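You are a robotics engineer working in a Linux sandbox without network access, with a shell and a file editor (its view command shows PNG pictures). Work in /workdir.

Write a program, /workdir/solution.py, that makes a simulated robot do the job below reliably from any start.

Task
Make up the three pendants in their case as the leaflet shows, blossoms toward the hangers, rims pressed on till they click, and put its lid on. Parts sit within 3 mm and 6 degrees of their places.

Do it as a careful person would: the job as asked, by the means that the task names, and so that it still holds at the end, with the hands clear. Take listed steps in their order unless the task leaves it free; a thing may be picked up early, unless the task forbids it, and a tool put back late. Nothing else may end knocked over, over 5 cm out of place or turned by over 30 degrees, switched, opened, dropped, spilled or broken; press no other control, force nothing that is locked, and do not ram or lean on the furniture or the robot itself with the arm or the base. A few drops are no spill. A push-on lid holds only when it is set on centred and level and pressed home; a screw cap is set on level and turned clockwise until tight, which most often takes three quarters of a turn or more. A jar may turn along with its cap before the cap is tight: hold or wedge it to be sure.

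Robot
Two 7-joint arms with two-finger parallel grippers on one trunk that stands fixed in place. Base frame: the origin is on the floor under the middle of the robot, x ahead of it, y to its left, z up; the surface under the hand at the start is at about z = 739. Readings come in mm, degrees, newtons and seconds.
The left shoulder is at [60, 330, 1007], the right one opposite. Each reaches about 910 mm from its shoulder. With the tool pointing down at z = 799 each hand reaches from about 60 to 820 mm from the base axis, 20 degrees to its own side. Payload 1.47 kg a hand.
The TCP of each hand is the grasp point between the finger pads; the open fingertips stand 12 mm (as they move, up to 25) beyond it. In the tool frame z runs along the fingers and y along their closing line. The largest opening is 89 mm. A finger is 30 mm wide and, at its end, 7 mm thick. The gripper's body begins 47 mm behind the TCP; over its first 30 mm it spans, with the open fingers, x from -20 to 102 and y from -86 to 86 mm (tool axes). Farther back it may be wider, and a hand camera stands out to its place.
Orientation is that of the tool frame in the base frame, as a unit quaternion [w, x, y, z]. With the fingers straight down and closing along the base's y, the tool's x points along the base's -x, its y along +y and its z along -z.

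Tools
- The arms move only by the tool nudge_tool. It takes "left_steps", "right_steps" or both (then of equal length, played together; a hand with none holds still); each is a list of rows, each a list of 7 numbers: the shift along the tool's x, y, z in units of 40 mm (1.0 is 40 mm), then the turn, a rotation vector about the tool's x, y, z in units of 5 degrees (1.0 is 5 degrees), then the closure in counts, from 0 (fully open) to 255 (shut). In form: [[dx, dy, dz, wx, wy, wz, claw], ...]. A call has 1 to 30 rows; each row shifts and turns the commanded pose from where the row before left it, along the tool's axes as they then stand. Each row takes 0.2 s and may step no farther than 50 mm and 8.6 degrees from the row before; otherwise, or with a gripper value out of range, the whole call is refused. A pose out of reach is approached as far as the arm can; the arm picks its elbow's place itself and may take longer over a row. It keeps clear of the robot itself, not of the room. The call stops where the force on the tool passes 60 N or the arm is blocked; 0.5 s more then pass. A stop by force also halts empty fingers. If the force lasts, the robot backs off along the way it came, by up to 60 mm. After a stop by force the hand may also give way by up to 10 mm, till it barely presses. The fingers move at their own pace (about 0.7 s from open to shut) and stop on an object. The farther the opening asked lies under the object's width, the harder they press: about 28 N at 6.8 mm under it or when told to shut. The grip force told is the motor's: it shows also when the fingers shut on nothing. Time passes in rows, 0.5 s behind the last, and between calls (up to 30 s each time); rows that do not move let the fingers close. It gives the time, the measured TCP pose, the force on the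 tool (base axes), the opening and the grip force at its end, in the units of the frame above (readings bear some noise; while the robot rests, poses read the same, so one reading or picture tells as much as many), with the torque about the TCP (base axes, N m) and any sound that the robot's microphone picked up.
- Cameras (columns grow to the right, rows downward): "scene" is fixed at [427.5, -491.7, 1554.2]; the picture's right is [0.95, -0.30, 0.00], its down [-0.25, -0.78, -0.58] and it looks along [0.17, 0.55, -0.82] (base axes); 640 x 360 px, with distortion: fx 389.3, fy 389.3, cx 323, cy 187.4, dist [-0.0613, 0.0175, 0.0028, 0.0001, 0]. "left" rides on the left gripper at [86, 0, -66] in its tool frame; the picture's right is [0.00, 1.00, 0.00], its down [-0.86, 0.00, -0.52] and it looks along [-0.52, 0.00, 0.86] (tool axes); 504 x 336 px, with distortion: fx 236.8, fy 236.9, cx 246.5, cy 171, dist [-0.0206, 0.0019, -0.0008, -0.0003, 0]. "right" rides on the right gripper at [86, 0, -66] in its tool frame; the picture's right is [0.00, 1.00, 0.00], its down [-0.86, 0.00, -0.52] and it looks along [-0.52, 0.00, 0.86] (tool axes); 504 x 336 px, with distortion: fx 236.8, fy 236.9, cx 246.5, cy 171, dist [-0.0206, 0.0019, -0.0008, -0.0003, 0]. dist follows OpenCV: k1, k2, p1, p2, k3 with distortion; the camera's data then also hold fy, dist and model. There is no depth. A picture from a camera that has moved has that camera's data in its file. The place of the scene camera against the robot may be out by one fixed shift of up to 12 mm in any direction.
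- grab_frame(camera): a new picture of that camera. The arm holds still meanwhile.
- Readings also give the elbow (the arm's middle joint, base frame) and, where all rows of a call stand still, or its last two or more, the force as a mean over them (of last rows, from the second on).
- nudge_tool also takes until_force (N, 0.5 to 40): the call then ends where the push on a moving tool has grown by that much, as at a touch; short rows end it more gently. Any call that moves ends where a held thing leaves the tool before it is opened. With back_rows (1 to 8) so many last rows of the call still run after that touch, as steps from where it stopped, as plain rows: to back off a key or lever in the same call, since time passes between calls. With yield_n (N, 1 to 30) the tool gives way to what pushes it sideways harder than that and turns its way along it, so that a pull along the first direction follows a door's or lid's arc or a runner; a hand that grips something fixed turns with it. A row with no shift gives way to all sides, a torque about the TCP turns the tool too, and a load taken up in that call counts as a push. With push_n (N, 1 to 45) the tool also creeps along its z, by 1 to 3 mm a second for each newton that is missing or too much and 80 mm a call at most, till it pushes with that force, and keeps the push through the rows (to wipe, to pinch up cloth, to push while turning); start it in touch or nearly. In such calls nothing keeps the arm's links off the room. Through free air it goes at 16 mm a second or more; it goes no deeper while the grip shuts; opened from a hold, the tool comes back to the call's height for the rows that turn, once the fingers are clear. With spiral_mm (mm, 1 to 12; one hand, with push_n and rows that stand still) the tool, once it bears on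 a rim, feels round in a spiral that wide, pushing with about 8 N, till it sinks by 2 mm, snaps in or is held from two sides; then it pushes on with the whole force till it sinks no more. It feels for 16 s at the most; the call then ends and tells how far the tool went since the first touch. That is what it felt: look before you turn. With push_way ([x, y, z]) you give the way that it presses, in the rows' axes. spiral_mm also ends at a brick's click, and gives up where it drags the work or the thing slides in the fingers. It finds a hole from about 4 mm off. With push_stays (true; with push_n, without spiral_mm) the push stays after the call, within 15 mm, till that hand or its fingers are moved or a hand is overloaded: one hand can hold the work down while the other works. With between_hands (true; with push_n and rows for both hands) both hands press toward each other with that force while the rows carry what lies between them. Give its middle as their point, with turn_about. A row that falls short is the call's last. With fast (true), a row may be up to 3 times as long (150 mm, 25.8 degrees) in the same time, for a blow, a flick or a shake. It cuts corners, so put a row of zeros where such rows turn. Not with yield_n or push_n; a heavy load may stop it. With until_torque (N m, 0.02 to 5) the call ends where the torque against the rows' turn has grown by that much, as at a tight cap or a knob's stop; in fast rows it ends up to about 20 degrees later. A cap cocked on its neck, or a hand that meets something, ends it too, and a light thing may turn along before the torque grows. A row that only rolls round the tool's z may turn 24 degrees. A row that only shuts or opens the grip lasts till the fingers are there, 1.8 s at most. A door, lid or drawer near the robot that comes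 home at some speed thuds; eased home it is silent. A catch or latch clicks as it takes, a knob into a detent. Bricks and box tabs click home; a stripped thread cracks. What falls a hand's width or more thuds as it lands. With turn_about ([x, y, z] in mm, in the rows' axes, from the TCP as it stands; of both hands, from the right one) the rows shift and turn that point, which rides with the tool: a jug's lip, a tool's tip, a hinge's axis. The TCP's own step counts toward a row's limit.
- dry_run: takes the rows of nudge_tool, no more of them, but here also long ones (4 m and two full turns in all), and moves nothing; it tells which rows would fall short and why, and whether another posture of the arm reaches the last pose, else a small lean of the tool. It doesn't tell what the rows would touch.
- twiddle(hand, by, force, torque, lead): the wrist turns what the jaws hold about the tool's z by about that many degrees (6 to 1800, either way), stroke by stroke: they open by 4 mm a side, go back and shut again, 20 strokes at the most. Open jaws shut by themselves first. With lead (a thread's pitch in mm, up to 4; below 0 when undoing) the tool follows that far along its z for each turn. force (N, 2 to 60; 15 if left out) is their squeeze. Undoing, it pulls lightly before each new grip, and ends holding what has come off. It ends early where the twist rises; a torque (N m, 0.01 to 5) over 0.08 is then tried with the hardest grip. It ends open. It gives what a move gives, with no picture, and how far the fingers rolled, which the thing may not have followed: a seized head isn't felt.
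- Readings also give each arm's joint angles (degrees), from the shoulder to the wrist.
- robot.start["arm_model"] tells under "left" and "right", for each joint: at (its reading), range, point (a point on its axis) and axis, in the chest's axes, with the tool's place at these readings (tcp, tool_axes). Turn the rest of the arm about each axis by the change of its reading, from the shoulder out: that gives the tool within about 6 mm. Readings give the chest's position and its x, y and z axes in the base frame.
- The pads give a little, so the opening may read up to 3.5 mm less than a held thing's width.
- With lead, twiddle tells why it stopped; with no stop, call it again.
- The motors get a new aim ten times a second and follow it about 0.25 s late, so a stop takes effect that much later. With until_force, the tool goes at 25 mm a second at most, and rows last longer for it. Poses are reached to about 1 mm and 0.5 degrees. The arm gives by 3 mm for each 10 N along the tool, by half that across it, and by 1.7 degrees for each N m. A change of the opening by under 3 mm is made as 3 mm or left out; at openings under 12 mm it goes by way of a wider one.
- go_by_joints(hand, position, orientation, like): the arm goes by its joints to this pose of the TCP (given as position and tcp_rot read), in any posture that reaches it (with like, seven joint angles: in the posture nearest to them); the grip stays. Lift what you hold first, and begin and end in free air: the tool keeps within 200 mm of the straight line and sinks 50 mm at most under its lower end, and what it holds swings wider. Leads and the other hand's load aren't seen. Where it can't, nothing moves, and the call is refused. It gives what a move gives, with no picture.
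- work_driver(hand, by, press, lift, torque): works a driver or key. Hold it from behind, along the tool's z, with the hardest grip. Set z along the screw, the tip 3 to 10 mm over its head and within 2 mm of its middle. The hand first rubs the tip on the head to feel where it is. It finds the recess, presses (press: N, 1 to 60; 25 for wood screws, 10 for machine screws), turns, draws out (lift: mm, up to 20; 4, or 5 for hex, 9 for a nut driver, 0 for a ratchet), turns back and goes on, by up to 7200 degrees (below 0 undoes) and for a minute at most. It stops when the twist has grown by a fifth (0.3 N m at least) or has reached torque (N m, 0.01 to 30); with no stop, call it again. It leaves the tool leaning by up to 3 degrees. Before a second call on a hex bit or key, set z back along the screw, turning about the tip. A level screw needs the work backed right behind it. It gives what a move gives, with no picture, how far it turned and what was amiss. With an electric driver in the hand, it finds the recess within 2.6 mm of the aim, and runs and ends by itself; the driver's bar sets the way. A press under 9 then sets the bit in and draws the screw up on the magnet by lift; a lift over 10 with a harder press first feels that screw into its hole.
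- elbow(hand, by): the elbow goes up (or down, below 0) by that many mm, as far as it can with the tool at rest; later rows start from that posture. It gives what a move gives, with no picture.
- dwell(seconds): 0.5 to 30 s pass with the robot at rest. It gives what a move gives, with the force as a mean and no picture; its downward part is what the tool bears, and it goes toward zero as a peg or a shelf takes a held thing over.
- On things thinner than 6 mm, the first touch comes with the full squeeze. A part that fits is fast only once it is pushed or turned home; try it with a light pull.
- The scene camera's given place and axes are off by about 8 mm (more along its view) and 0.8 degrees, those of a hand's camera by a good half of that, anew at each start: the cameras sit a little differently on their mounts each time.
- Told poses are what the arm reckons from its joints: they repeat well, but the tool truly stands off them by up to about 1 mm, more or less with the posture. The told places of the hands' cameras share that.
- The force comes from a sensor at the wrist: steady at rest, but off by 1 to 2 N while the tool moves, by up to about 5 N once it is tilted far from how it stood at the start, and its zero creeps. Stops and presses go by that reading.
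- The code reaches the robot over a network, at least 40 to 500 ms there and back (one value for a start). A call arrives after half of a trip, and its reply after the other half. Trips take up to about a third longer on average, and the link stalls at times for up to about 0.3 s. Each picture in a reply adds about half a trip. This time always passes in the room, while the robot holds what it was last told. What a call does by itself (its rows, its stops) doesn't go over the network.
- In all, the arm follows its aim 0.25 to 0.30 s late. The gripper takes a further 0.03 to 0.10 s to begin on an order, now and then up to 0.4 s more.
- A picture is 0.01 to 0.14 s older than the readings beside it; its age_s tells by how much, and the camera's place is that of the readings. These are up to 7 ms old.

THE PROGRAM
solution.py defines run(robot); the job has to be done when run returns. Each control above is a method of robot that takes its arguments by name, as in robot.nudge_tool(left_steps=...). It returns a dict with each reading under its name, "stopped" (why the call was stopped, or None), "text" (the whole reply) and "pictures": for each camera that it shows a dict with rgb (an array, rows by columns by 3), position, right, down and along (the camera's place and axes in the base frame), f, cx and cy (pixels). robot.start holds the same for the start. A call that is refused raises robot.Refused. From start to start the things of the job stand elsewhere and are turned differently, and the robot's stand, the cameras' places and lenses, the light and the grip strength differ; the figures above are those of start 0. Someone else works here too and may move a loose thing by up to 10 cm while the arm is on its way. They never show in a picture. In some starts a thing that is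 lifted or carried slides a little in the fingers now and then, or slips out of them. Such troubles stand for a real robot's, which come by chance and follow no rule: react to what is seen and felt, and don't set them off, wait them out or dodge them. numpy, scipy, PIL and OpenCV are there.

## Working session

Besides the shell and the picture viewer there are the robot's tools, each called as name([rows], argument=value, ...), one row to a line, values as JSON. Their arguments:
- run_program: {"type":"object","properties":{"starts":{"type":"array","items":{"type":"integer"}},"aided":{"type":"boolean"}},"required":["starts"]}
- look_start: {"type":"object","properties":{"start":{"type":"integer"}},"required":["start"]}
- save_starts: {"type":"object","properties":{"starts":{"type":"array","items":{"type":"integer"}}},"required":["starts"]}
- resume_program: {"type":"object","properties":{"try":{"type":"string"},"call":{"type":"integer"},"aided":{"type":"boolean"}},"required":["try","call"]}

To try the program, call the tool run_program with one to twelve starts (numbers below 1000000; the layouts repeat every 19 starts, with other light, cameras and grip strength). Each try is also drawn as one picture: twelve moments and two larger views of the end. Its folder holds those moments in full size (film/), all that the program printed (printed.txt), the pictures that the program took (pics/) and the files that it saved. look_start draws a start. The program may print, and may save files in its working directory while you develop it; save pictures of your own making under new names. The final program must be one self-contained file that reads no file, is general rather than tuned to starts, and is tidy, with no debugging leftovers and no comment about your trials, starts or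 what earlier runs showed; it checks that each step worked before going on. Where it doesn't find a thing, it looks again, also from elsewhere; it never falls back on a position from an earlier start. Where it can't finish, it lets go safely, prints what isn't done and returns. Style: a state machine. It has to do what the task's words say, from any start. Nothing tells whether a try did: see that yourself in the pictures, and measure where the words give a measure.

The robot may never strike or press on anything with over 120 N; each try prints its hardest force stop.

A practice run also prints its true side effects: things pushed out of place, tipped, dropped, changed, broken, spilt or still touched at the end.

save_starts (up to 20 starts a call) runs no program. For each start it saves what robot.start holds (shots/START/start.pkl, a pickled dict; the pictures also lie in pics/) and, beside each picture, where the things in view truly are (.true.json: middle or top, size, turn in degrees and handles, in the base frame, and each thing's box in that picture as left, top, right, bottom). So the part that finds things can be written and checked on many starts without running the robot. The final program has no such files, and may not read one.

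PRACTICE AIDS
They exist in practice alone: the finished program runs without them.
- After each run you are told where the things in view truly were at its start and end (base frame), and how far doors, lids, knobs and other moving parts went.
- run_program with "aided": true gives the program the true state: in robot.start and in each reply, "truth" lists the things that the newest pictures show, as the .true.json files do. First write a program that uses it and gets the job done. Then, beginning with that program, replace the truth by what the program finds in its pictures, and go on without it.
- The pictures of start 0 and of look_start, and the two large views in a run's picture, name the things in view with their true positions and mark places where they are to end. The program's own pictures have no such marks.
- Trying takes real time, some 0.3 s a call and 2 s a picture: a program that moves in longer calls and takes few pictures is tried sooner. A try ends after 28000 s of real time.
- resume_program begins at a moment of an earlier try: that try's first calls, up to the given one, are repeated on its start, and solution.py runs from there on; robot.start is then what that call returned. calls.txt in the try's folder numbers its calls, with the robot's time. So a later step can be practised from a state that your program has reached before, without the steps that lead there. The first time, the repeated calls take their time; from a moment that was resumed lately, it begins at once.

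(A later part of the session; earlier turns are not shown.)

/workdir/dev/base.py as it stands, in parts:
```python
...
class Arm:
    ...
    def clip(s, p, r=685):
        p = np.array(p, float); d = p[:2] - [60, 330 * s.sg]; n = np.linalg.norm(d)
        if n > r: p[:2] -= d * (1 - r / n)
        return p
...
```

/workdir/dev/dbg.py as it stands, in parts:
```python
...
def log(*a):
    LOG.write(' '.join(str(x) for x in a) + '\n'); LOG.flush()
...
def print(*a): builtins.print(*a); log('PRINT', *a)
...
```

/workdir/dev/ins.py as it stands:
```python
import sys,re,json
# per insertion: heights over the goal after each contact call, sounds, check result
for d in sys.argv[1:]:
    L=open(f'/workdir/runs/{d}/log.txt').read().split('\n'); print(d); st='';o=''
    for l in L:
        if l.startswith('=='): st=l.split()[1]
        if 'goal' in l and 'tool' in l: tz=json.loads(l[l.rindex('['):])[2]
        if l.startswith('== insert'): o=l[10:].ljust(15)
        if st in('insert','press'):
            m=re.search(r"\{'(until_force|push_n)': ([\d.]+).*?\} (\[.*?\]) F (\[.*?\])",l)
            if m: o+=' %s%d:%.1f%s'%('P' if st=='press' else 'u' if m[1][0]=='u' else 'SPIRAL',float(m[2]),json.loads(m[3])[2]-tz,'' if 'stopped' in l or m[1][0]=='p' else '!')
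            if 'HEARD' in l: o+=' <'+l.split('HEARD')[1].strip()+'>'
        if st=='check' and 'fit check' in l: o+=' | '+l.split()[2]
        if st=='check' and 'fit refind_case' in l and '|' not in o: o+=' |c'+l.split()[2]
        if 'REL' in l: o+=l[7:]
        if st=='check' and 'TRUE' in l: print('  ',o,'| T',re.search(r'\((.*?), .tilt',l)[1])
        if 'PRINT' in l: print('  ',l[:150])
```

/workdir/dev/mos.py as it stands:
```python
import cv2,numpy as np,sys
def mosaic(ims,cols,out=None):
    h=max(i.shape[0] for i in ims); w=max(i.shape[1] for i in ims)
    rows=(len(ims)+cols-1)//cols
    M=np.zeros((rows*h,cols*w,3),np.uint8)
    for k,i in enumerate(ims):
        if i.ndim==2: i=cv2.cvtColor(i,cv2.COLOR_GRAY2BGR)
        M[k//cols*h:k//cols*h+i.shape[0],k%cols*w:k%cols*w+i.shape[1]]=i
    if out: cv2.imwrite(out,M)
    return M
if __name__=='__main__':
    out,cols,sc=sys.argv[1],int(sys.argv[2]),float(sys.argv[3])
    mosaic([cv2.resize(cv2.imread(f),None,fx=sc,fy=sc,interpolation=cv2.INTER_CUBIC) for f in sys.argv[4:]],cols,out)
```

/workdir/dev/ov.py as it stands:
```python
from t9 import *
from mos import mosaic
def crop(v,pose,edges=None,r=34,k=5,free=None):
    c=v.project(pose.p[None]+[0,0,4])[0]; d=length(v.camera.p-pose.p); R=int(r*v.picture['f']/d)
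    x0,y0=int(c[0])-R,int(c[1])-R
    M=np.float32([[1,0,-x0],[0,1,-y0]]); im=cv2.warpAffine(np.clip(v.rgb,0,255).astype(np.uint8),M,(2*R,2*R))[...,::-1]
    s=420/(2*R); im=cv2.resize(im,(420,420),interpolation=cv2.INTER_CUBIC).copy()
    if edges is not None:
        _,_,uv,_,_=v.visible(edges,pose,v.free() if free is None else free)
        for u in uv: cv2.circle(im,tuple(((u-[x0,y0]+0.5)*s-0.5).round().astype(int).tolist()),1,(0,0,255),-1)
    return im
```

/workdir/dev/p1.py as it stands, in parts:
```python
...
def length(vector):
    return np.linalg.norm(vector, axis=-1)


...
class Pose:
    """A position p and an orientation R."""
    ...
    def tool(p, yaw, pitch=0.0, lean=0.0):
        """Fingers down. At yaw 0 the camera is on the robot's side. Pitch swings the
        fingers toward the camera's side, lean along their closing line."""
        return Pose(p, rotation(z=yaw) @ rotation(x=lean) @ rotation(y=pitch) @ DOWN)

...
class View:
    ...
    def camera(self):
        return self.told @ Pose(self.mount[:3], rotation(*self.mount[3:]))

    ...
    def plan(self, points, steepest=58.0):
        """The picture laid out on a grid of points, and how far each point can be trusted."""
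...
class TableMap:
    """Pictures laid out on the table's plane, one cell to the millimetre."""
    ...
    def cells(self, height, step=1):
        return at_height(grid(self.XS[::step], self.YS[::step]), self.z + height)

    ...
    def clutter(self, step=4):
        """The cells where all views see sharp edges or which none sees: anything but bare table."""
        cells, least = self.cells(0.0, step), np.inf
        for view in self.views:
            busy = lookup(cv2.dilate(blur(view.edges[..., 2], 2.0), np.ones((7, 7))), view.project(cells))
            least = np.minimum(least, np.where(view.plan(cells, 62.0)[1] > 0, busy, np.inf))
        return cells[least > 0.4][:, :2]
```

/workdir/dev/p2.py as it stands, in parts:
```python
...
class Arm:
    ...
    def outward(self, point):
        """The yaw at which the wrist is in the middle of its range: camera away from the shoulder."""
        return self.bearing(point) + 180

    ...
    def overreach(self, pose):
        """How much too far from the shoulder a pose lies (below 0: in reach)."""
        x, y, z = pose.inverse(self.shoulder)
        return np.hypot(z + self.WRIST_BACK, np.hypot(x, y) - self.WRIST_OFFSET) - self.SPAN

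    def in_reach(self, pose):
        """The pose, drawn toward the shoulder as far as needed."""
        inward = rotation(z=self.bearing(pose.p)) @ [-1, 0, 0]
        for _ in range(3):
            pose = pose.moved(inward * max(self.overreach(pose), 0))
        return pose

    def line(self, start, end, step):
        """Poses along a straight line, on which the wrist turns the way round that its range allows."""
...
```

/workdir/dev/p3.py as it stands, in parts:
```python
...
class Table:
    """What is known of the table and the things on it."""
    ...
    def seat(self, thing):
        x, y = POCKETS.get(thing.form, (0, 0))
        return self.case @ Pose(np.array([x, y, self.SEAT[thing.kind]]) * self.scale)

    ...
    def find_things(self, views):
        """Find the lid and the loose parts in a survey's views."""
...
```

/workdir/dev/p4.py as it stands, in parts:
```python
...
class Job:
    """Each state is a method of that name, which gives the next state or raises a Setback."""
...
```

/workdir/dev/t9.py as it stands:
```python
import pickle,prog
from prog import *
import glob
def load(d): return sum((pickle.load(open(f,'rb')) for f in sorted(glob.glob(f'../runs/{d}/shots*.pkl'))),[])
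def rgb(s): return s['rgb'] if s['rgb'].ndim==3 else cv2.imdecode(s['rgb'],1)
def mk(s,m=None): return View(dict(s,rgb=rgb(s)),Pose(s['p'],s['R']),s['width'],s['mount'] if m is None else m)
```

run_program(starts=[20,21,26,27,28,29], aided=true)

```text
start 20: the program ran to its end; ended at 475 s after 251 calls; force stops 0; side effects: none; picture: runs/010_start20/film.png
truly, at the start (base frame, mm): pendant case middle [603.0, -6.0, 761.0], turned -88.0 degrees; oval brass setting middle [606.0, 241.0, 752.0], turned 68.0 degrees; oval picture glass middle [454.0, -37.0, 754.0], turned 162.0 degrees; round brass setting middle [549.0, -194.0, 752.0], turned -117.0 degrees; round picture glass middle [435.0, 94.0, 754.0], turned 102.0 degrees; square brass setting middle [777.0, 287.0, 752.0], turned 178.0 degrees; square picture glass middle [491.0, 30.0, 754.0], turned 54.0 degrees; glazed case lid middle [755.0, -53.0, 772.0], turned -86.0 degrees; oval bronze rim middle [681.0, -279.0, 753.0], turned -88.0 degrees; round bronze rim middle [487.0, -340.0, 753.0], turned -28.0 degrees; square bronze rim middle [537.0, 330.0, 753.0], turned -63.0 degrees; purple painted pane middle [569.0, -407.0, 796.0], turned -92.0 degrees; blue painted pane middle [609.0, -409.0, 796.0], turned -92.0 degrees; red painted pane middle [648.0, -410.0, 796.0], turned -92.0 degrees; pane rack middle [628.0, -410.0, 760.0], turned -92.0 degrees; yellow painted pane middle [687.0, -412.0, 796.0], turned -92.0 degrees
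truly, at the end (base frame, mm): pendant case middle [595.0, -3.0, 761.0], turned -87.0 degrees; oval picture glass middle [454.0, -37.0, 754.0], turned 162.0 degrees; round picture glass middle [435.0, 94.0, 754.0], turned 102.0 degrees; square brass setting middle [803.0, 285.0, 752.0], turned -180.0 degrees; square picture glass middle [491.0, 30.0, 754.0], turned 54.0 degrees; round bronze rim middle [487.0, -340.0, 753.0], turned -28.0 degrees; square bronze rim middle [537.0, 330.0, 753.0], turned -63.0 degrees; purple painted pane middle [569.0, -407.0, 796.0], turned -92.0 degrees; blue painted pane middle [609.0, -409.0, 796.0], turned -92.0 degrees; red painted pane middle [648.0, -410.0, 796.0], turned -92.0 degrees; pane rack middle [628.0, -410.0, 760.0], turned -92.0 degrees; lantern base middle [627.0, -575.0, 810.0], turned -92.0 degrees; yellow painted pane middle [687.0, -412.0, 796.0], turned -92.0 degrees; red tape gun middle [666.0, 507.0, 777.0], turned 3.0 degrees; grooved post middle [632.0, -715.0, 805.0], turned -92.0 degrees
truly, parts that move: brown carton back top flap turns from 90 (shut) to 0 (open) degrees: 0 at the start, 0 to 0 on the way, 0 at the end; brown carton right bottom flap turns from 90 (shut) to 0 (open) degrees: -0 at the start, -0 to -0 on the way, -0 at the end; brown carton right wall turns from 90 (shut) to 0 (open) degrees: 2 at the start, 2 to 2 on the way, 2 at the end; brown carton right top flap turns from 90 (shut) to 0 (open) degrees: -0 at the start, -0 to -0 on the way, -0 at the end
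pick: the fingers did not close on the round setting
pick: the fingers did not close on the square setting
pick: the fingers did not close on the square setting
recover: something slipped out of the left hand
choose: the square setting is out of reach
choose: the square setting is out of reach
Not done: square setting, oval glass, round glass, square glass, oval rim, round rim, square rim, lid

start 21: the program ran to its end; ended at 652 s after 366 calls; force stops 0; side effects: none; picture: runs/010_start21/film.png
truly, at the start (base frame, mm): pendant case middle [477.0, -191.0, 761.0], turned -87.0 degrees; oval brass setting middle [641.0, -37.0, 752.0], turned 63.0 degrees; oval picture glass middle [550.0, -496.0, 754.0], turned 165.0 degrees; round brass setting middle [383.0, -360.0, 752.0], turned -120.0 degrees; round picture glass middle [500.0, 67.0, 754.0], turned -160.0 degrees; square brass setting middle [759.0, -85.0, 752.0], turned 93.0 degrees; square picture glass middle [740.0, -23.0, 754.0], turned -8.0 degrees; glazed case lid middle [718.0, -239.0, 772.0], turned 85.0 degrees; oval bronze rim middle [607.0, -441.0, 753.0], turned 87.0 degrees; round bronze rim middle [596.0, -344.0, 753.0], turned 16.0 degrees; square bronze rim middle [521.0, -9.0, 753.0], turned -129.0 degrees
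truly, at the end (base frame, mm): pendant case middle [477.0, -191.0, 761.0], turned -87.0 degrees; oval brass setting middle [475.0, -125.0, 773.0], turned -87.0 degrees; oval picture glass middle [550.0, -496.0, 754.0], turned 165.0 degrees; round brass setting middle [478.0, -191.0, 773.0], turned -87.0 degrees; round picture glass middle [500.0, 67.0, 754.0], turned -160.0 degrees; square brass setting middle [426.0, -262.0, 763.0], turned -87.0 degrees; square picture glass middle [740.0, -23.0, 754.0], turned -8.0 degrees; glazed case lid middle [718.0, -239.0, 772.0], turned 85.0 degrees; oval bronze rim middle [607.0, -441.0, 753.0], turned 87.0 degrees; round bronze rim middle [596.0, -344.0, 753.0], turned 16.0 degrees; square bronze rim middle [521.0, -9.0, 753.0], turned -129.0 degrees; purple painted pane middle [518.0, -595.0, 797.0], turned -95.0 degrees; blue painted pane middle [557.0, -599.0, 797.0], turned -95.0 degrees; red painted pane middle [597.0, -602.0, 797.0], turned -95.0 degrees; pane rack middle [577.0, -600.0, 761.0], turned -95.0 degrees; yellow painted pane middle [637.0, -605.0, 797.0], turned -95.0 degrees
truly, parts that move: brown carton back bottom flap turns from 90 (shut) to 0 (open) degrees: 0 at the start, 0 to 0 on the way, 0 at the end; brown carton right bottom flap turns from 90 (shut) to 0 (open) degrees: -0 at the start, -0 to -0 on the way, -0 at the end; brown carton back wall turns from 90 (shut) to 0 (open) degrees: 178 at the start, 178 to 178 on the way, 178 at the end; brown carton right wall turns from 90 (shut) to 0 (open) degrees: 2 at the start, 2 to 2 on the way, 2 at the end; brown carton right top flap turns from 90 (shut) to 0 (open) degrees: -0 at the start, -0 to -0 on the way, -0 at the end; brown carton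 back top flap turns from 90 (shut) to 0 (open) degrees: 0 at the start, 0 to 0 on the way, 0 at the end
aim: something slipped out of the right hand
look: the square setting is not where it was
look: the square setting is not where it was
pick: the fingers met something over the square setting
Not done: square setting, oval glass, round glass, square glass, oval rim, round rim, square rim, lid

start 26: the program ran to its end; ended at 635 s after 333 calls; force stops 0; side effects: none; picture: runs/010_start26/film.png
truly, at the start (base frame, mm): pendant case middle [577.0, 13.0, 749.0], turned -90.0 degrees; oval brass setting middle [410.0, 63.0, 741.0], turned 9.0 degrees; oval picture glass middle [592.0, -129.0, 742.0], turned -89.0 degrees; round brass setting middle [491.0, -324.0, 741.0], turned 125.0 degrees; round picture glass middle [468.0, -22.0, 742.0], turned -107.0 degrees; square brass setting middle [703.0, 190.0, 741.0], turned -169.0 degrees; square picture glass middle [607.0, 162.0, 742.0], turned 176.0 degrees; glazed case lid middle [720.0, 4.0, 760.0], turned -76.0 degrees; oval bronze rim middle [624.0, -249.0, 741.0], turned 46.0 degrees; round bronze rim middle [797.0, -215.0, 741.0], turned -50.0 degrees; square bronze rim middle [614.0, 251.0, 741.0], turned 73.0 degrees; purple painted pane middle [626.0, -424.0, 784.0], turned -85.0 degrees; blue painted pane middle [665.0, -421.0, 784.0], turned -85.0 degrees; red painted pane middle [704.0, -417.0, 784.0], turned -85.0 degrees; red tape gun middle [613.0, 495.0, 766.0], turned 10.0 degrees; pane rack middle [685.0, -419.0, 749.0], turned -85.0 degrees
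truly, at the end (base frame, mm): pendant case middle [579.0, 13.0, 749.0], turned -90.0 degrees; oval brass setting middle [579.0, 78.0, 761.0], turned -90.0 degrees; oval picture glass middle [573.0, 78.0, 767.0], turned -90.0 degrees; round brass setting middle [579.0, 14.0, 761.0], turned -92.0 degrees; round picture glass middle [573.0, 14.0, 767.0], turned -92.0 degrees; square brass setting middle [580.0, -53.0, 761.0], turned -90.0 degrees; square picture glass middle [574.0, -53.0, 767.0], turned -90.0 degrees; glazed case lid middle [579.0, 13.0, 775.0], turned -90.0 degrees; oval bronze rim middle [573.0, 78.0, 766.0], turned -90.0 degrees; round bronze rim middle [573.0, 14.0, 766.0], turned -25.0 degrees; square bronze rim middle [574.0, -53.0, 766.0], turned 90.0 degrees; purple painted pane middle [626.0, -424.0, 784.0], turned -85.0 degrees; blue painted pane middle [665.0, -421.0, 784.0], turned -85.0 degrees; red painted pane middle [704.0, -417.0, 784.0], turned -85.0 degrees; pane rack middle [685.0, -419.0, 749.0], turned -85.0 degrees
truly, parts that move: brown carton right bottom flap turns from 90 (shut) to 0 (open) degrees: -0 at the start, -0 to -0 on the way, -0 at the end; brown carton back bottom flap turns from 90 (shut) to 0 (open) degrees: 0 at the start, 0 to 0 on the way, 0 at the end; brown carton right wall turns from 90 (shut) to 0 (open) degrees: 2 at the start, 2 to 2 on the way, 2 at the end; brown carton right top flap turns from 90 (shut) to 0 (open) degrees: -0 at the start, -0 to -0 on the way, -0 at the end; brown carton back wall turns from 90 (shut) to 0 (open) degrees: 178 at the start, 178 to 178 on the way, 178 at the end; brown carton back top flap turns from 90 (shut) to 0 (open) degrees: 0 at the start, 0 to 0 on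 the way, 0 at the end
set_down: something slipped out of the right hand
The pendants are made up and the lid is on.

start 27: the program ran to its end; ended at 487 s after 298 calls; force stops 0; side effects: none; picture: runs/010_start27/film.png
truly, at the start (base frame, mm): pendant case middle [656.0, -80.0, 754.0], turned -75.0 degrees; oval brass setting middle [759.0, 262.0, 745.0], turned -88.0 degrees; oval picture glass middle [500.0, -268.0, 747.0], turned -12.0 degrees; round brass setting middle [770.0, -245.0, 745.0], turned -103.0 degrees; round picture glass middle [490.0, 224.0, 747.0], turned 61.0 degrees; square brass setting middle [761.0, 134.0, 745.0], turned 9.0 degrees; square picture glass middle [693.0, 140.0, 747.0], turned 165.0 degrees; glazed case lid middle [817.0, -82.0, 764.0], turned -98.0 degrees; oval bronze rim middle [534.0, 14.0, 746.0], turned 70.0 degrees; round bronze rim middle [535.0, -194.0, 746.0], turned 57.0 degrees; square bronze rim middle [558.0, 130.0, 746.0], turned -143.0 degrees
truly, at the end (base frame, mm): pendant case middle [656.0, -80.0, 754.0], turned -75.0 degrees; oval brass setting middle [759.0, 262.0, 745.0], turned -88.0 degrees; oval picture glass middle [500.0, -268.0, 747.0], turned -12.0 degrees; round brass setting middle [770.0, -245.0, 745.0], turned -103.0 degrees; round picture glass middle [490.0, 224.0, 747.0], turned 61.0 degrees; square brass setting middle [761.0, 134.0, 745.0], turned 9.0 degrees; square picture glass middle [693.0, 140.0, 747.0], turned 165.0 degrees; glazed case lid middle [817.0, -82.0, 764.0], turned -98.0 degrees; oval bronze rim middle [534.0, 14.0, 746.0], turned 70.0 degrees; round bronze rim middle [535.0, -194.0, 746.0], turned 57.0 degrees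; square bronze rim middle [558.0, 130.0, 746.0], turned -143.0 degrees; brown carton right bottom flap middle [527.0, 624.0, 746.0], turned to -0.0 degrees (shut 90.0, open 0.0); brown carton back bottom flap middle [520.0, 654.0, 752.0], turned to 0.0 degrees (shut 90.0, open 0.0); brown carton right wall middle [611.0, 631.0, 746.0], turned to 2.0 degrees (shut 90.0, open 0.0); brown carton back wall middle [609.0, 661.0, 752.0], turned to 178.0 degrees (shut 90.0, open 0.0); red tape gun middle [660.0, 452.0, 770.0], turned 10.0 degrees
truly, parts that move: brown carton right bottom flap turns from 90 (shut) to 0 (open) degrees: -0 at the start, -0 to -0 on the way, -0 at the end; brown carton back bottom flap turns from 90 (shut) to 0 (open) degrees: 0 at the start, 0 to 0 on the way, 0 at the end; brown carton right wall turns from 90 (shut) to 0 (open) degrees: 2 at the start, 2 to 2 on the way, 2 at the end; brown carton back wall turns from 90 (shut) to 0 (open) degrees: 178 at the start, 178 to 178 on the way, 178 at the end; brown carton right top flap turns from 90 (shut) to 0 (open) degrees: -0 at the start, -0 to -0 on the way, -0 at the end; brown carton back top flap turns from 90 (shut) to 0 (open) degrees: 0 at the start, 0 to 0 on the way, 0 at the end
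calibrate: the left arm did not get there (fell short)
calibrate: the left arm did not get there (fell short)
calibrate: the left arm did not get there (fell short)
calibrate: the left arm did not get there (fell short)
calibrate: the left arm did not get there (fell short)
calibrate: the left arm did not get there (fell short)
Not done: oval setting, round setting, square setting, oval glass, round glass, square glass, oval rim, round rim, square rim, lid

start 28: the program ran to its end; ended at 608 s after 291 calls; force stops 0; side effects: none; picture: runs/010_start28/film.png
truly, at the start (base frame, mm): pendant case middle [623.0, 34.0, 746.0], turned 84.0 degrees; oval brass setting middle [508.0, 140.0, 737.0], turned -70.0 degrees; oval picture glass middle [491.0, -43.0, 739.0], turned -95.0 degrees; round brass setting middle [722.0, -206.0, 737.0], turned -65.0 degrees; round picture glass middle [552.0, -139.0, 739.0], turned 111.0 degrees; square brass setting middle [526.0, -222.0, 737.0], turned -148.0 degrees; square picture glass middle [483.0, 227.0, 739.0], turned 21.0 degrees; glazed case lid middle [755.0, 7.0, 757.0], turned -89.0 degrees; oval bronze rim middle [444.0, -216.0, 738.0], turned -24.0 degrees; round bronze rim middle [495.0, -378.0, 738.0], turned -76.0 degrees; square bronze rim middle [641.0, 242.0, 738.0], turned 137.0 degrees; purple painted pane middle [553.0, -498.0, 781.0], turned -94.0 degrees; blue painted pane middle [592.0, -500.0, 781.0], turned -94.0 degrees; red painted pane middle [631.0, -503.0, 781.0], turned -94.0 degrees; yellow painted pane middle [670.0, -505.0, 781.0], turned -94.0 degrees; pane rack middle [612.0, -501.0, 745.0], turned -94.0 degrees
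truly, at the end (base frame, mm): pendant case middle [623.0, 33.0, 746.0], turned 84.0 degrees; oval brass setting middle [615.0, -35.0, 759.0], turned 83.0 degrees; oval picture glass middle [621.0, -36.0, 764.0], turned 83.0 degrees; round brass setting middle [622.0, 33.0, 759.0], turned 83.0 degrees; round picture glass middle [629.0, 32.0, 764.0], turned 83.0 degrees; square picture glass middle [637.0, 101.0, 764.0], turned 84.0 degrees; glazed case lid middle [623.0, 33.0, 773.0], turned -96.0 degrees; oval bronze rim middle [621.0, -35.0, 764.0], turned -97.0 degrees; round bronze rim middle [629.0, 32.0, 764.0], turned -23.0 degrees; square bronze rim middle [636.0, 101.0, 764.0], turned 84.0 degrees; purple painted pane middle [553.0, -498.0, 781.0], turned -94.0 degrees; blue painted pane middle [592.0, -500.0, 781.0], turned -94.0 degrees; red painted pane middle [631.0, -503.0, 781.0], turned -94.0 degrees; pane rack middle [612.0, -501.0, 745.0], turned -94.0 degrees; brown carton back bottom flap middle [567.0, 634.0, 744.0], turned to 0.0 degrees (shut 90.0, open 0.0); yellow painted pane middle [670.0, -505.0, 781.0], turned -94.0 degrees
truly, parts that move: brown carton right bottom flap turns from 90 (shut) to 0 (open) degrees: -0 at the start, -0 to -0 on the way, -0 at the end; brown carton back bottom flap turns from 90 (shut) to 0 (open) degrees: 0 at the start, 0 to 0 on the way, 0 at the end; brown carton right wall turns from 90 (shut) to 0 (open) degrees: 2 at the start, 2 to 2 on the way, 2 at the end; brown carton back top flap turns from 90 (shut) to 0 (open) degrees: 0 at the start, 0 to 0 on the way, 0 at the end; brown carton right top flap turns from 90 (shut) to 0 (open) degrees: -0 at the start, -0 to -0 on the way, -0 at the end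; brown carton back wall turns from 90 (shut) to 0 (open) degrees: 178 at the start, 178 to 178 on the way, 178 at the end
The pendants are made up and the lid is on.

start 29: the program ran to its end; ended at 402 s after 243 calls; force stops 0; side effects: none; picture: runs/010_start29/film.png
truly, at the start (base frame, mm): pendant case middle [554.0, -8.0, 754.0], turned -18.0 degrees; oval brass setting middle [789.0, 223.0, 746.0], turned -116.0 degrees; oval picture glass middle [592.0, -198.0, 748.0], turned 62.0 degrees; round brass setting middle [439.0, -202.0, 746.0], turned 141.0 degrees; round picture glass middle [544.0, 259.0, 748.0], turned 110.0 degrees; square brass setting middle [409.0, 122.0, 746.0], turned 2.0 degrees; square picture glass middle [671.0, 284.0, 748.0], turned 115.0 degrees; glazed case lid middle [796.0, 4.0, 765.0], turned 100.0 degrees; oval bronze rim middle [748.0, -221.0, 747.0], turned 143.0 degrees; round bronze rim middle [638.0, -292.0, 747.0], turned -150.0 degrees; square bronze rim middle [688.0, 175.0, 747.0], turned -85.0 degrees; purple painted pane middle [628.0, -423.0, 792.0], turned -85.0 degrees; blue painted pane middle [670.0, -420.0, 792.0], turned -85.0 degrees
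truly, at the end (base frame, mm): pendant case middle [554.0, -8.0, 754.0], turned -18.0 degrees; oval brass setting middle [687.0, 182.0, 755.0], turned -115.0 degrees; oval picture glass middle [592.0, -198.0, 748.0], turned 62.0 degrees; round brass setting middle [554.0, -8.0, 767.0], turned -19.0 degrees; round picture glass middle [544.0, 259.0, 748.0], turned 110.0 degrees; square brass setting middle [616.0, -27.0, 767.0], turned -17.0 degrees; square picture glass middle [671.0, 284.0, 748.0], turned 115.0 degrees; glazed case lid middle [796.0, 4.0, 765.0], turned 100.0 degrees; oval bronze rim middle [748.0, -221.0, 747.0], turned 143.0 degrees; round bronze rim middle [638.0, -292.0, 747.0], turned -150.0 degrees; square bronze rim middle [688.0, 175.0, 747.0], turned -85.0 degrees; brown carton right bottom flap middle [479.0, 668.0, 746.0], turned to -0.0 degrees (shut 90.0, open 0.0); brown carton back bottom flap middle [472.0, 697.0, 753.0], turned to 0.0 degrees (shut 90.0, open 0.0); purple painted pane middle [628.0, -423.0, 792.0], turned -85.0 degrees; red tape gun middle [613.0, 496.0, 771.0], turned 10.0 degrees; brown carton right wall middle [563.0, 675.0, 746.0], turned to 2.0 degrees (shut 90.0, open 0.0)
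truly, parts that move: brown carton right bottom flap turns from 90 (shut) to 0 (open) degrees: -0 at the start, -0 to -0 on the way, -0 at the end; brown carton back bottom flap turns from 90 (shut) to 0 (open) degrees: 0 at the start, 0 to 0 on the way, 0 at the end; brown carton right wall turns from 90 (shut) to 0 (open) degrees: 2 at the start, 2 to 2 on the way, 2 at the end; brown carton right top flap turns from 90 (shut) to 0 (open) degrees: -0 at the start, -0 to -0 on the way, -0 at the end; brown carton back top flap turns from 90 (shut) to 0 (open) degrees: 0 at the start, 0 to 0 on the way, 0 at the end
set_down: something slipped out of the left hand
aim: something slipped out of the left hand
pick: the fingers met something over the oval setting
pick: the fingers met something over the oval setting
Not done: oval setting, oval glass, round glass, square glass, oval rim, round rim, square rim, lid
```

```bash
cd /workdir/dev; cat > ev.py <<'E'
import sys,re
# context before each setback
d=sys.argv[1]; n=int(sys.argv[2]); which=[int(a) for a in sys.argv[3:] if a[0]!='-']
L=[l for l in open(f'/workdir/runs/{d}/log.txt').read().split('\n')]
idx=[i for i,l in enumerate(L) if l.startswith('PRINT')]
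for k,i in enumerate(idx):
    if which and k not in which: continue
    for l in L[max(0,i-n):i+1]:
        l=re.sub(r'\{"(left|right) joints allow.*?\](, |\})?','{',l).rstrip('{ ')
        l=re.sub(r'stopped in row (\d+) \(\w+ hand\): the force on the tool changed[^{]*',r'TOUCH\1 ',l)
        l=re.sub(r'stopped in row (\d+) \(\w+ hand\): the held thing left.*',r'SLIP\1 ',l)
        l=re.sub(r" \('T', .*?\)",'',l).replace("{'until_force': ","u").replace("'tilt', ",'t')
        if '-q' not in sys.argv: l=re.sub(r' q \[.*?\]','',l)
        print(l.strip()[:170])
    print()
E
python ev.py 010_start20 14 0 1 2; python ev.py 010_start27 6 0 -q
```

```text
plan round setting right roll -46 grip -90 tilt 0 turn 0 spot None
== look round setting
91 189.5 nu l 5  [629.5, 96.9, 938.9] F [0.2, 0.1, 0.0]  w 66.4
92 193.2 go l 0  [329.8, 469.8, 988.4] F [0.1, 0.2, 0.0]  w 66.4
93 196.6 nu r 13  [513.5, -173.3, 823.0] F [-0.2, -0.5, 0.1]  w 66.0
shot 37
ident [544.0, -191.0, 749.0] so37 sr58 ss34 go10 gr16 gs 9 ro20 rr22 rs17
fit look 0.52 [543.99, -191.47, 749.68] yaw -117.4 tilt 0.0 moved [0.15, -0.06, 0.3] -0.4
ERR look round setting ([0.5, -0.3], 1.7, -0.4, t0.0, 0)
== pick round setting
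95 199.2 nu r 6  [543.3, -191.3, 785.9] F [0.0, 0.0, 0.1]  w 50.0
96 203.3 nu r 17 u4.0} [544.0, -191.5, 771.1] F [-0.2, -0.1, 0.5] w 50.0 TOUCH17
97 204.7 nu r 3  [543.8, -191.3, 775.0] F [0.2, -0.3, -0.1]  w 50.0
98 206.2 nu r 2  [543.8, -191.3, 775.0] F [0.0, -0.2, 0.0]  w 0.0
PRINT pick: the fingers did not close on the round setting

plan square setting left roll -89 grip -90 tilt 6 turn 0.0 spot [420.0, 180.0, 749.0]
== look square setting
128 255.3 nu r 3  [348.0, -88.8, 938.4] F [0.0, -0.2, -0.1]  w 66.0
129 257.9 go r 0  [330.4, -469.8, 987.9] F [-0.1, -0.1, 0.1]  w 66.0
130 263.4 nu l 23  [780.4, 326.5, 825.9] F [0.1, -0.2, 0.0]  w 66.0
shot 50
ident [778.0, 293.0, 748.0] so26 sr27 ss49 go 8 gr 7 gs14 ro15 rr13 rs20
fit look 0.45 [778.64, 292.39, 747.84] yaw 176.7 tilt 0.0 moved [0.07, 0.13, -0.14] -0.1
ERR look square setting ([1.4, -0.8], -0.2, -1.3, t0.0, 0)
== pick square setting
132 265.9 nu l 6  [775.5, 292.3, 786.0] F [0.5, 0.1, 0.2]  w 46.0
133 269.9 nu l 16 u4.0} [776.0, 292.8, 775.0] F [-0.1, 0.2, 0.9] w 46.0 TOUCH16
134 271.3 nu l 3  [775.8, 292.5, 778.3] F [0.3, -0.1, 0.1]  w 46.0
135 273.0 nu l 2  [775.5, 292.1, 777.9] F [0.4, -0.2, 0.1]  w 2.8
PRINT pick: the fingers did not close on the square setting

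plan square setting left roll -86 grip -90 tilt 6 turn 0.0 spot [480.0, -120.0, 749.0]
== look square setting
184 357.1 nu r 5  [557.8, -36.3, 939.3] F [-0.1, -0.2, 0.0]  w 66.4
185 359.3 go r 0  [329.8, -470.0, 988.7] F [-0.1, -0.3, 0.1]  w 66.4
186 364.5 nu l 22  [785.2, 320.6, 826.5] F [0.2, 0.0, 0.1]  w 66.0
shot 68
ident [784.0, 287.0, 748.0] so28 sr29 ss54 go 8 gr 7 gs14 ro15 rr14 rs19
fit look 0.49 [785.01, 286.8, 747.35] yaw 179.5 tilt 0.0 moved [-0.01, 0.18, -0.24] -0.7
ERR look square setting ([1.0, -0.4], -0.7, -0.5, t0.0, 0)
== pick square setting
188 367.1 nu l 6  [782.5, 286.9, 785.6] F [0.1, -0.3, 0.2]  w 46.0
189 370.9 nu l 16 u4.0} [782.8, 286.6, 775.1] F [-0.3, -0.2, 0.9] w 46.0 TOUCH15
190 372.2 nu l 3  [782.8, 286.6, 778.0] F [0.2, -0.3, 0.0]  w 46.0
191 374.2 nu l 2  [783.0, 286.4, 781.1] F [0.3, -0.7, 3.6]  w 0.0
PRINT pick: the fingers did not close on the square setting

shot 27
sight 0.71 [656.3, -79.9, 744.4] -74.7
63 112.7 nu l 6  [661.8, -63.5, 839.3] F [-0.1, 0.4, -0.3]  w 0.0 q [18, 53, 17, 64, 8, 55, 108]
shot 28
sight 0.6 [655.6, -78.9, 743.4] -74.7
65 115.4 nu l 29  [660.1, -59.1, 840.3] F [0.1, 0.6, -0.4]  w 0.0 q [26, 76, 16, 18, -1, 88, 85]
PRINT calibrate: the left arm did not get there (fell short)
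```

```bash
cd /workdir/dev && python ev.py 010_start21 9 0;  python ev.py 010_start26 9 0; python ev.py 010_start29 9 0 1; python ins.py 010_start2{0,1,6,8,9} | grep -v PRINT
```

```text
129 247.0 nu r 17 u4.0} [419.2, 41.2, 771.9] F [0.0, 0.0, 0.2] w 44.8 TOUCH17
130 248.3 nu r 3  [418.8, 41.0, 776.3] F [0.0, 0.0, 0.0]  w 44.8
131 250.1 nu r 2  [418.8, 41.0, 776.3] F [-0.1, -0.2, 0.1]  w 36.0
132 251.8 nu r 5  [419.1, 40.7, 795.7] F [0.0, 0.0, 0.0]  w 36.0
shot 45
fit refind_held 0.51 [418.97, 40.66, 768.16] yaw -154.9 tilt 0.7 moved [0.46, -0.43, 0.38] -0.2
ERR held square setting ([0.6, 0.0], 0.2, 0.1, t0.7, 0) [0.02, 0.1, 27.54]
== aim square setting
134 256.6 nu r 20  [429.9, -260.8, 829.0] F [0.0, 0.0, 0.3]  w 0.0 SLIP20
PRINT aim: something slipped out of the right hand

222 430.0 nu r 16 u4.0} [797.2, -215.2, 763.3] F [-1.2, -1.2, -0.8] w 52.9 TOUCH16
223 431.4 nu r 3  [797.2, -215.4, 765.3] F [-1.0, -1.3, -1.3]  w 52.9
224 433.2 nu r 2  [797.3, -215.4, 765.3] F [-1.0, -1.3, -1.3]  w 43.7
225 435.0 nu r 5  [797.0, -215.4, 784.3] F [-1.0, -1.3, -1.6]  w 43.7
shot 68
fit refind_held 0.32 [793.3, -215.99, 755.75] yaw 0.0 tilt 0.1 moved [-0.77, -0.49, -0.09] -0.0
ERR held round rim ([-2.7, -1.0], -0.2, 0.0, t0.1, 0) [-15.42, -0.26, 24.31]
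== set_down round rim
227 437.4 nu r 19  [686.9, -164.4, 824.8] F [-1.1, -1.3, -1.5]  w 0.0 SLIP7
PRINT set_down: something slipped out of the right hand

74 132.6 nu l 17 u4.0} [785.0, 225.0, 770.4] F [-0.4, 1.1, -0.3] w 42.0 TOUCH16
75 133.8 nu l 3  [785.2, 225.1, 771.3] F [-0.1, 1.6, -1.2]  w 42.0
76 135.0 nu l 2  [785.2, 225.1, 771.4] F [0.0, 1.6, -1.1]  w 33.6
77 136.6 nu l 5  [785.2, 224.6, 791.6] F [0.0, 1.0, -1.3]  w 33.6
shot 33
fit refind_held 0.48 [784.09, 225.13, 762.28] yaw -115.5 tilt 0.2 moved [0.2, 0.28, 0.18] 0.1
ERR held oval setting ([0.7, -0.6], 0.3, 0.5, t0.2, 0) [-13.5, -0.04, 26.06]
== set_down oval setting
79 138.6 nu l 14  [632.0, 163.2, 791.3] F [-0.7, 1.0, -1.3]  w 0.0 SLIP7
PRINT set_down: something slipped out of the left hand

116 197.9 nu l 3  [443.5, -197.8, 769.0] F [-0.3, 0.4, -0.2]  w 47.9
117 199.3 nu l 2  [443.5, -197.8, 769.2] F [-0.3, 0.4, -0.2]  w 38.4
118 200.9 nu l 5  [443.4, -197.4, 789.4] F [-0.6, 0.0, 0.0]  w 38.4
shot 47
fit refind_held 0.43 [443.35, -197.75, 762.19] yaw 141.3 tilt 0.3 moved [0.01, -0.19, 0.01] -0.1
ERR held round setting ([-0.6, -0.6], 0.2, 0.3, t0.3, 0) [0.28, -0.13, 27.21]
== aim round setting
120 204.5 nu l 30  [478.7, -144.7, 884.4] F [-0.2, 0.4, -0.4]  w 0.0 SLIP16
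HEARD thud
PRINT aim: something slipped out of the left hand

010_start20
   oval setting    u4:4.5 u8:3.8 SPIRAL10:0.1 |c0.64 | 0.56 [-0.6, 0.5, -0.5] -2.3 tilt 2.6 | T [-1.2, -1.1], -0.5, 3.0
   round setting   u4:0.3 u8:0.3 |c0.62 | 0.58 [-0.2, 0.6, 0.5] 0.1 tilt 1.2 | T [-1.6, -1.1], -0.5, 1.0
010_start21
   oval setting    u4:-0.8 u8:-0.8 |c0.65 | 0.51 [0.1, -0.0, -0.5] 0.4 tilt 1.5 | T [-0.9, 0.3], -0.1, 0.0
   round setting   u4:0.9 u8:1.2 |c0.64 | 0.61 [0.3, -0.5, 0.3] 0.2 tilt 1.4 | T [-0.5, 0.0], -0.1, 0.0
010_start26
   oval setting    u4:1.3 u8:-0.8 |c0.69 | 0.59 [0.7, -0.1, -0.3] -0.2 tilt 1.6 | T [0.6, -0.3], 0.7, 0.0
   round setting   u4:0.6 u8:0.5 |c0.67 | 0.59 [0.2, 0.5, 0.5] 2.1 tilt 1.7 | T [-0.4, 0.2], 0.7, -2.0
   square setting  u4:1.5 u8:-0.1 |c0.59 | 0.59 [-0.5, -0.2, -0.4] 0.1 tilt 2.0 | T [-0.4, -0.7], 0.7, 0.0
   oval glass      u4:1.8 u8:1.5 |c0.66 | 0.72 [0.5, -0.4, 0.5] -1.1 tilt 1.6 | T [0.4, -0.3], 0.1, 0.0
   round glass     u4:1.7 u8:1.7 |c0.62 | 0.61 [-0.5, -1.1, 0.1] -0.3 tilt 2.4 | T [0.4, -1.0], 0.1, 0.0
   square glass    u4:2.2 u8:2.3 |c0.54 | 0.67 [0.6, 0.3, 1.0] -0.0 tilt 1.1 | T [-0.6, 0.3], 0.1, -1.0
   oval rim        u4:2.1 u8:2.1 u25:0.6 P4:8.5 P40:7.6 <snap> |c0.64 | 0.54 [0.2, -1.4, 0.0] -1.7 tilt 0.9 | T [-0.6, 0.7], 0.0, 1.0
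   square rim      u4:0.9 u8:0.9 u25:0.9 P4:8.4 P40:7.0 <snap> |c0.54 | 0.54 [-0.2, 1.0, 0.3] 0.0 tilt 0.7 | T [0.5, 0.2], 0.0, 1.0
   round rim       u4:1.8 u8:1.8 u25:0.8 P4:9.2 P40:7.3 <snap> |c0.66 | 0.46 [-0.6, 0.3, -0.1] 0.0 tilt 1.9 | T [-0.6, -1.1], 0.0, 0.0
   lid             u4:0.6 u8:0.8 u15:0.8 |c0.36 | 0.64 [-0.1, -0.2, 0.9] -0.2 tilt 0.5 | T [0.0, 0.0], -0.2, 0.0
010_start28
   oval setting    u4:-0.2 u8:-0.2 |c0.68 | 0.59 [0.2, 0.3, -0.7] -0.1 tilt 1.3 | T [0.5, 0.2], -0.5, 1.0
   round setting   u4:0.2 u8:0.1 |c0.65 | 0.49 [0.3, -1.0, 0.1] 0.2 tilt 1.7 | T [-0.4, 0.0], -0.5, 0.0
   square setting  u4:0.3 u8:0.3 |c0.68 | 0.61 [0.1, -0.4, -0.3] -0.0 tilt 1.1 | T [-0.2, -0.0], -0.5, 0.0
   oval glass      u4:1.7 u8:1.8 |c0.63 | 0.58 [-0.4, -1.5, 1.4] 0.7 tilt 7.8 | T [-0.3, 0.5], 0.1, 1.0
   round glass     u4:2.3 u8:2.4 |c0.63 | 0.56 [-0.2, -0.7, 0.3] -0.2 tilt 2.2 | T [-1.2, 0.4], 0.1, 0.0
   square glass    u4:1.7 u8:1.8 |c0.65 | 0.69 [0.4, -0.8, 0.7] -0.4 tilt 0.6 | T [-0.1, 0.3], 0.1, 0.0
   oval rim        u4:1.6 u8:1.6 u25:0.1 <snap> |c0.56 | 0.5 [-0.4, 1.3, 0.3] 1.9 tilt 1.6 | T [1.7, 0.5], -0.0, 1.0
   round rim       u4:2.4 u8:1.3 <snap> |c0.61 | 0.41 [-0.5, -0.5, -0.1] -0.0 tilt 1.5 | T [-0.2, 0.4], -0.0, 0.0
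   square rim      u4:1.5 u8:0.3 <snap> |c0.65 | 0.5 [-0.7, 0.1, 0.3] 0.6 tilt 1.4 | T [-0.1, -0.7], -0.0, 0.0
   lid             u4:0.4 u8:0.5 u15:0.5 |c0.32 | 0.62 [-0.9, -0.2, 1.1] -0.1 tilt 0.8 | T [0.0, 0.0], -0.6, 0.0
010_start29
   square setting  u4:0.7 u8:-1.0 |c0.67 | 0.53 [0.2, 0.1, -0.8] 0.8 tilt 2.0 | T [0.1, -0.5], -0.5, -1.0
   round setting   u4:2.5 u8:0.8 |c0.6 | 0.53 [-0.2, -1.0, -0.2] -1.2 tilt 1.9 | T [0.3, 0.6], -0.5, 1.0
```

```bash
cd /workdir/dev && cat > cm.py <<'E'
from ov import *
import sys
def tn(t): return 'glazed case lid' if t.kind == 'lid' else f"{t.form} " + dict(setting='brass setting', glass='picture glass', rim='bronze rim')[t.kind]
def surveys(S):
    out=[];cur=[]
    for i,s in enumerate(S):
        if s['tag']=='survey':
            cur.append(i)
            if len(cur)==12: out.append(cur); cur=[]
        else: cur=[]
    return out
def table(S,ids):
    s=next((s for s in S[ids[-1]+1:] if s['tag'] not in('survey','calibrate')),S[-1])
    T=Table(s['z']); T.scale=s['scale']; T.case=Pose(*s['case'])
    for t,d in zip(T.things,S[ids[-1]]['done']):
        t.done=d
        if d: t.pose=T.seat(t)
    return T,[mk(S[i]) for i in ids]
def ortho(V,z,step=2):
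    ch=TableMap(V,z); tot=0;w=1e-3
    for v in V:
        im,tr=v.plan(ch.cells(0,step),62.); tr=tr*np.exp(-length(ch.cells(0,step)-v.camera.p)/15+20); tot=tot+im*tr[...,None]; w=w+tr
    return np.clip(tot/w[...,None],0,255).astype(np.uint8)[...,::-1].copy()
if __name__=='__main__':
  ims=[]
  for d in sys.argv[1:]:
    S=load(d); T,V=table(S,surveys(S)[0]); T.find_things(V); im=ortho(V,T.z)
    for x,y in T.clutter.data: cv2.circle(im,(int((x-220)/2),int((y+620)/2)),0,(255,0,255),-1)
    ims.append(im)
  mosaic(ims,4,'../view/a.png')
E
python cm.py 010_start29 010_start21 010_start26 010_start20; python - <<'E'
from t9 import *
S=load('010_start20')
for i in (37,49): print([(t['centre'],t['yaw']) for t in S[i]['truth'] if t['name']=='round brass setting'])
S=load('010_start21'); print([t for t in S[-1]['truth'] if t['name']=='square brass setting'],[(i,s['tag']) for i,s in enumerate(S) if i>45 and s['tag']!='survey'])
S=load('010_start29'); print([t for t in S[-1]['truth'] if t['name']=='oval brass setting'],[(i,s['tag']) for i,s in enumerate(S) if i>45 and s['tag']!='survey'])
import pickle
class R: pass
r=R(); r.start=pickle.load(open('../shots/8/start.pkl','rb')); a=Job(r).arms[0]; m=np.array([656,-80,760.])
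P=[]
for roll,pitch,where in Job.CALIBRATION:
    p=Pose.tool(m,a.outward(m)+roll,pitch); P.append(a.in_reach(p@Pose(np.negative(where))))
for p,q in zip(P,P[1:]): print(np.round(q.p),round(a.overreach(q)),round(max(a.overreach(x) for x in a.line(p,q,40))))
E
```

```text
[([549.0, -194.0, 752.0], -117.0)]
[([633.0, -238.0, 752.0], -116.0)]
[{'name': 'square brass setting', 'centre': [430.0, -261.0, 765.0], 'size': [36.0, 48.0, 8.0], 'yaw': -87.0, 'tilt': 32, 'foot_top_z': [748.0, 781.0]}] [(58, 'look'), (59, 'look'), (60, 'look'), (73, 'look'), (86, 'look'), (87, 'look'), (88, 'look'), (89, 'look'), (90, 'look'), (91, 'look'), (92, 'look'), (93, 'look'), (94, 'look'), (95, 'look'), (96, 'look'), (97, 'look'), (98, 'look'), (99, 'look'), (100, 'look'), (101, 'look'), (102, 'look'), (103, 'look'), (104, 'look'), (105, 'look'), (106, 'look'), (107, 'look'), (108, 'look'), (109, 'look'), (110, 'look'), (111, 'look'), (112, 'look'), (113, 'look'), (114, 'look'), (115, 'look'), (116, 'look'), (117, 'look'), (118, 'look'), (119, 'look'), (120, 'look'), (121, 'look'), (122, 'look'), (123, 'look'), (124, 'look'), (125, 'look'), (126, 'look'), (127, 'look'), (128, 'look'), (129, 'look'), (130, 'look'), (131, 'look'), (132, 'look'), (133, 'look'), (134, 'look'), (135, 'look'), (136, 'look'), (137, 'look'), (138, 'look'), (139, 'look'), (140, 'look'), (141, 'look'), (142, 'look'), (143, 'look'), (144, 'look'), (145, 'look'), (146, 'look'), (147, 'look'), (148, 'look'), (149, 'look')]
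[{'name': 'oval brass setting', 'centre': [687.0, 182.0, 755.0], 'size': [34.0, 57.0, 8.0], 'yaw': -115.0, 'tilt': 0, 'foot_top_z': [751.0, 759.0]}] [(46, 'look'), (47, 'pick'), (60, 'look'), (61, 'pick'), (62, 'aim'), (63, 'check'), (64, 'check'), (65, 'look'), (66, 'look'), (67, 'pick'), (68, 'aim'), (69, 'check'), (70, 'check'), (71, 'look'), (72, 'look'), (73, 'look'), (86, 'look')]
[666. -33. 832.] 0 0
[ 615. -106.  832.] 0 0
[617. -53. 848.] -140 -30
[629. -88. 832.] 0 0
[629. -87. 832.] 0 0
[658. -59. 838.] -33 -10
[659. -37. 851.] -37 24
[653. -53. 832.] 0 6
[637. -89. 838.] -33 -10
```

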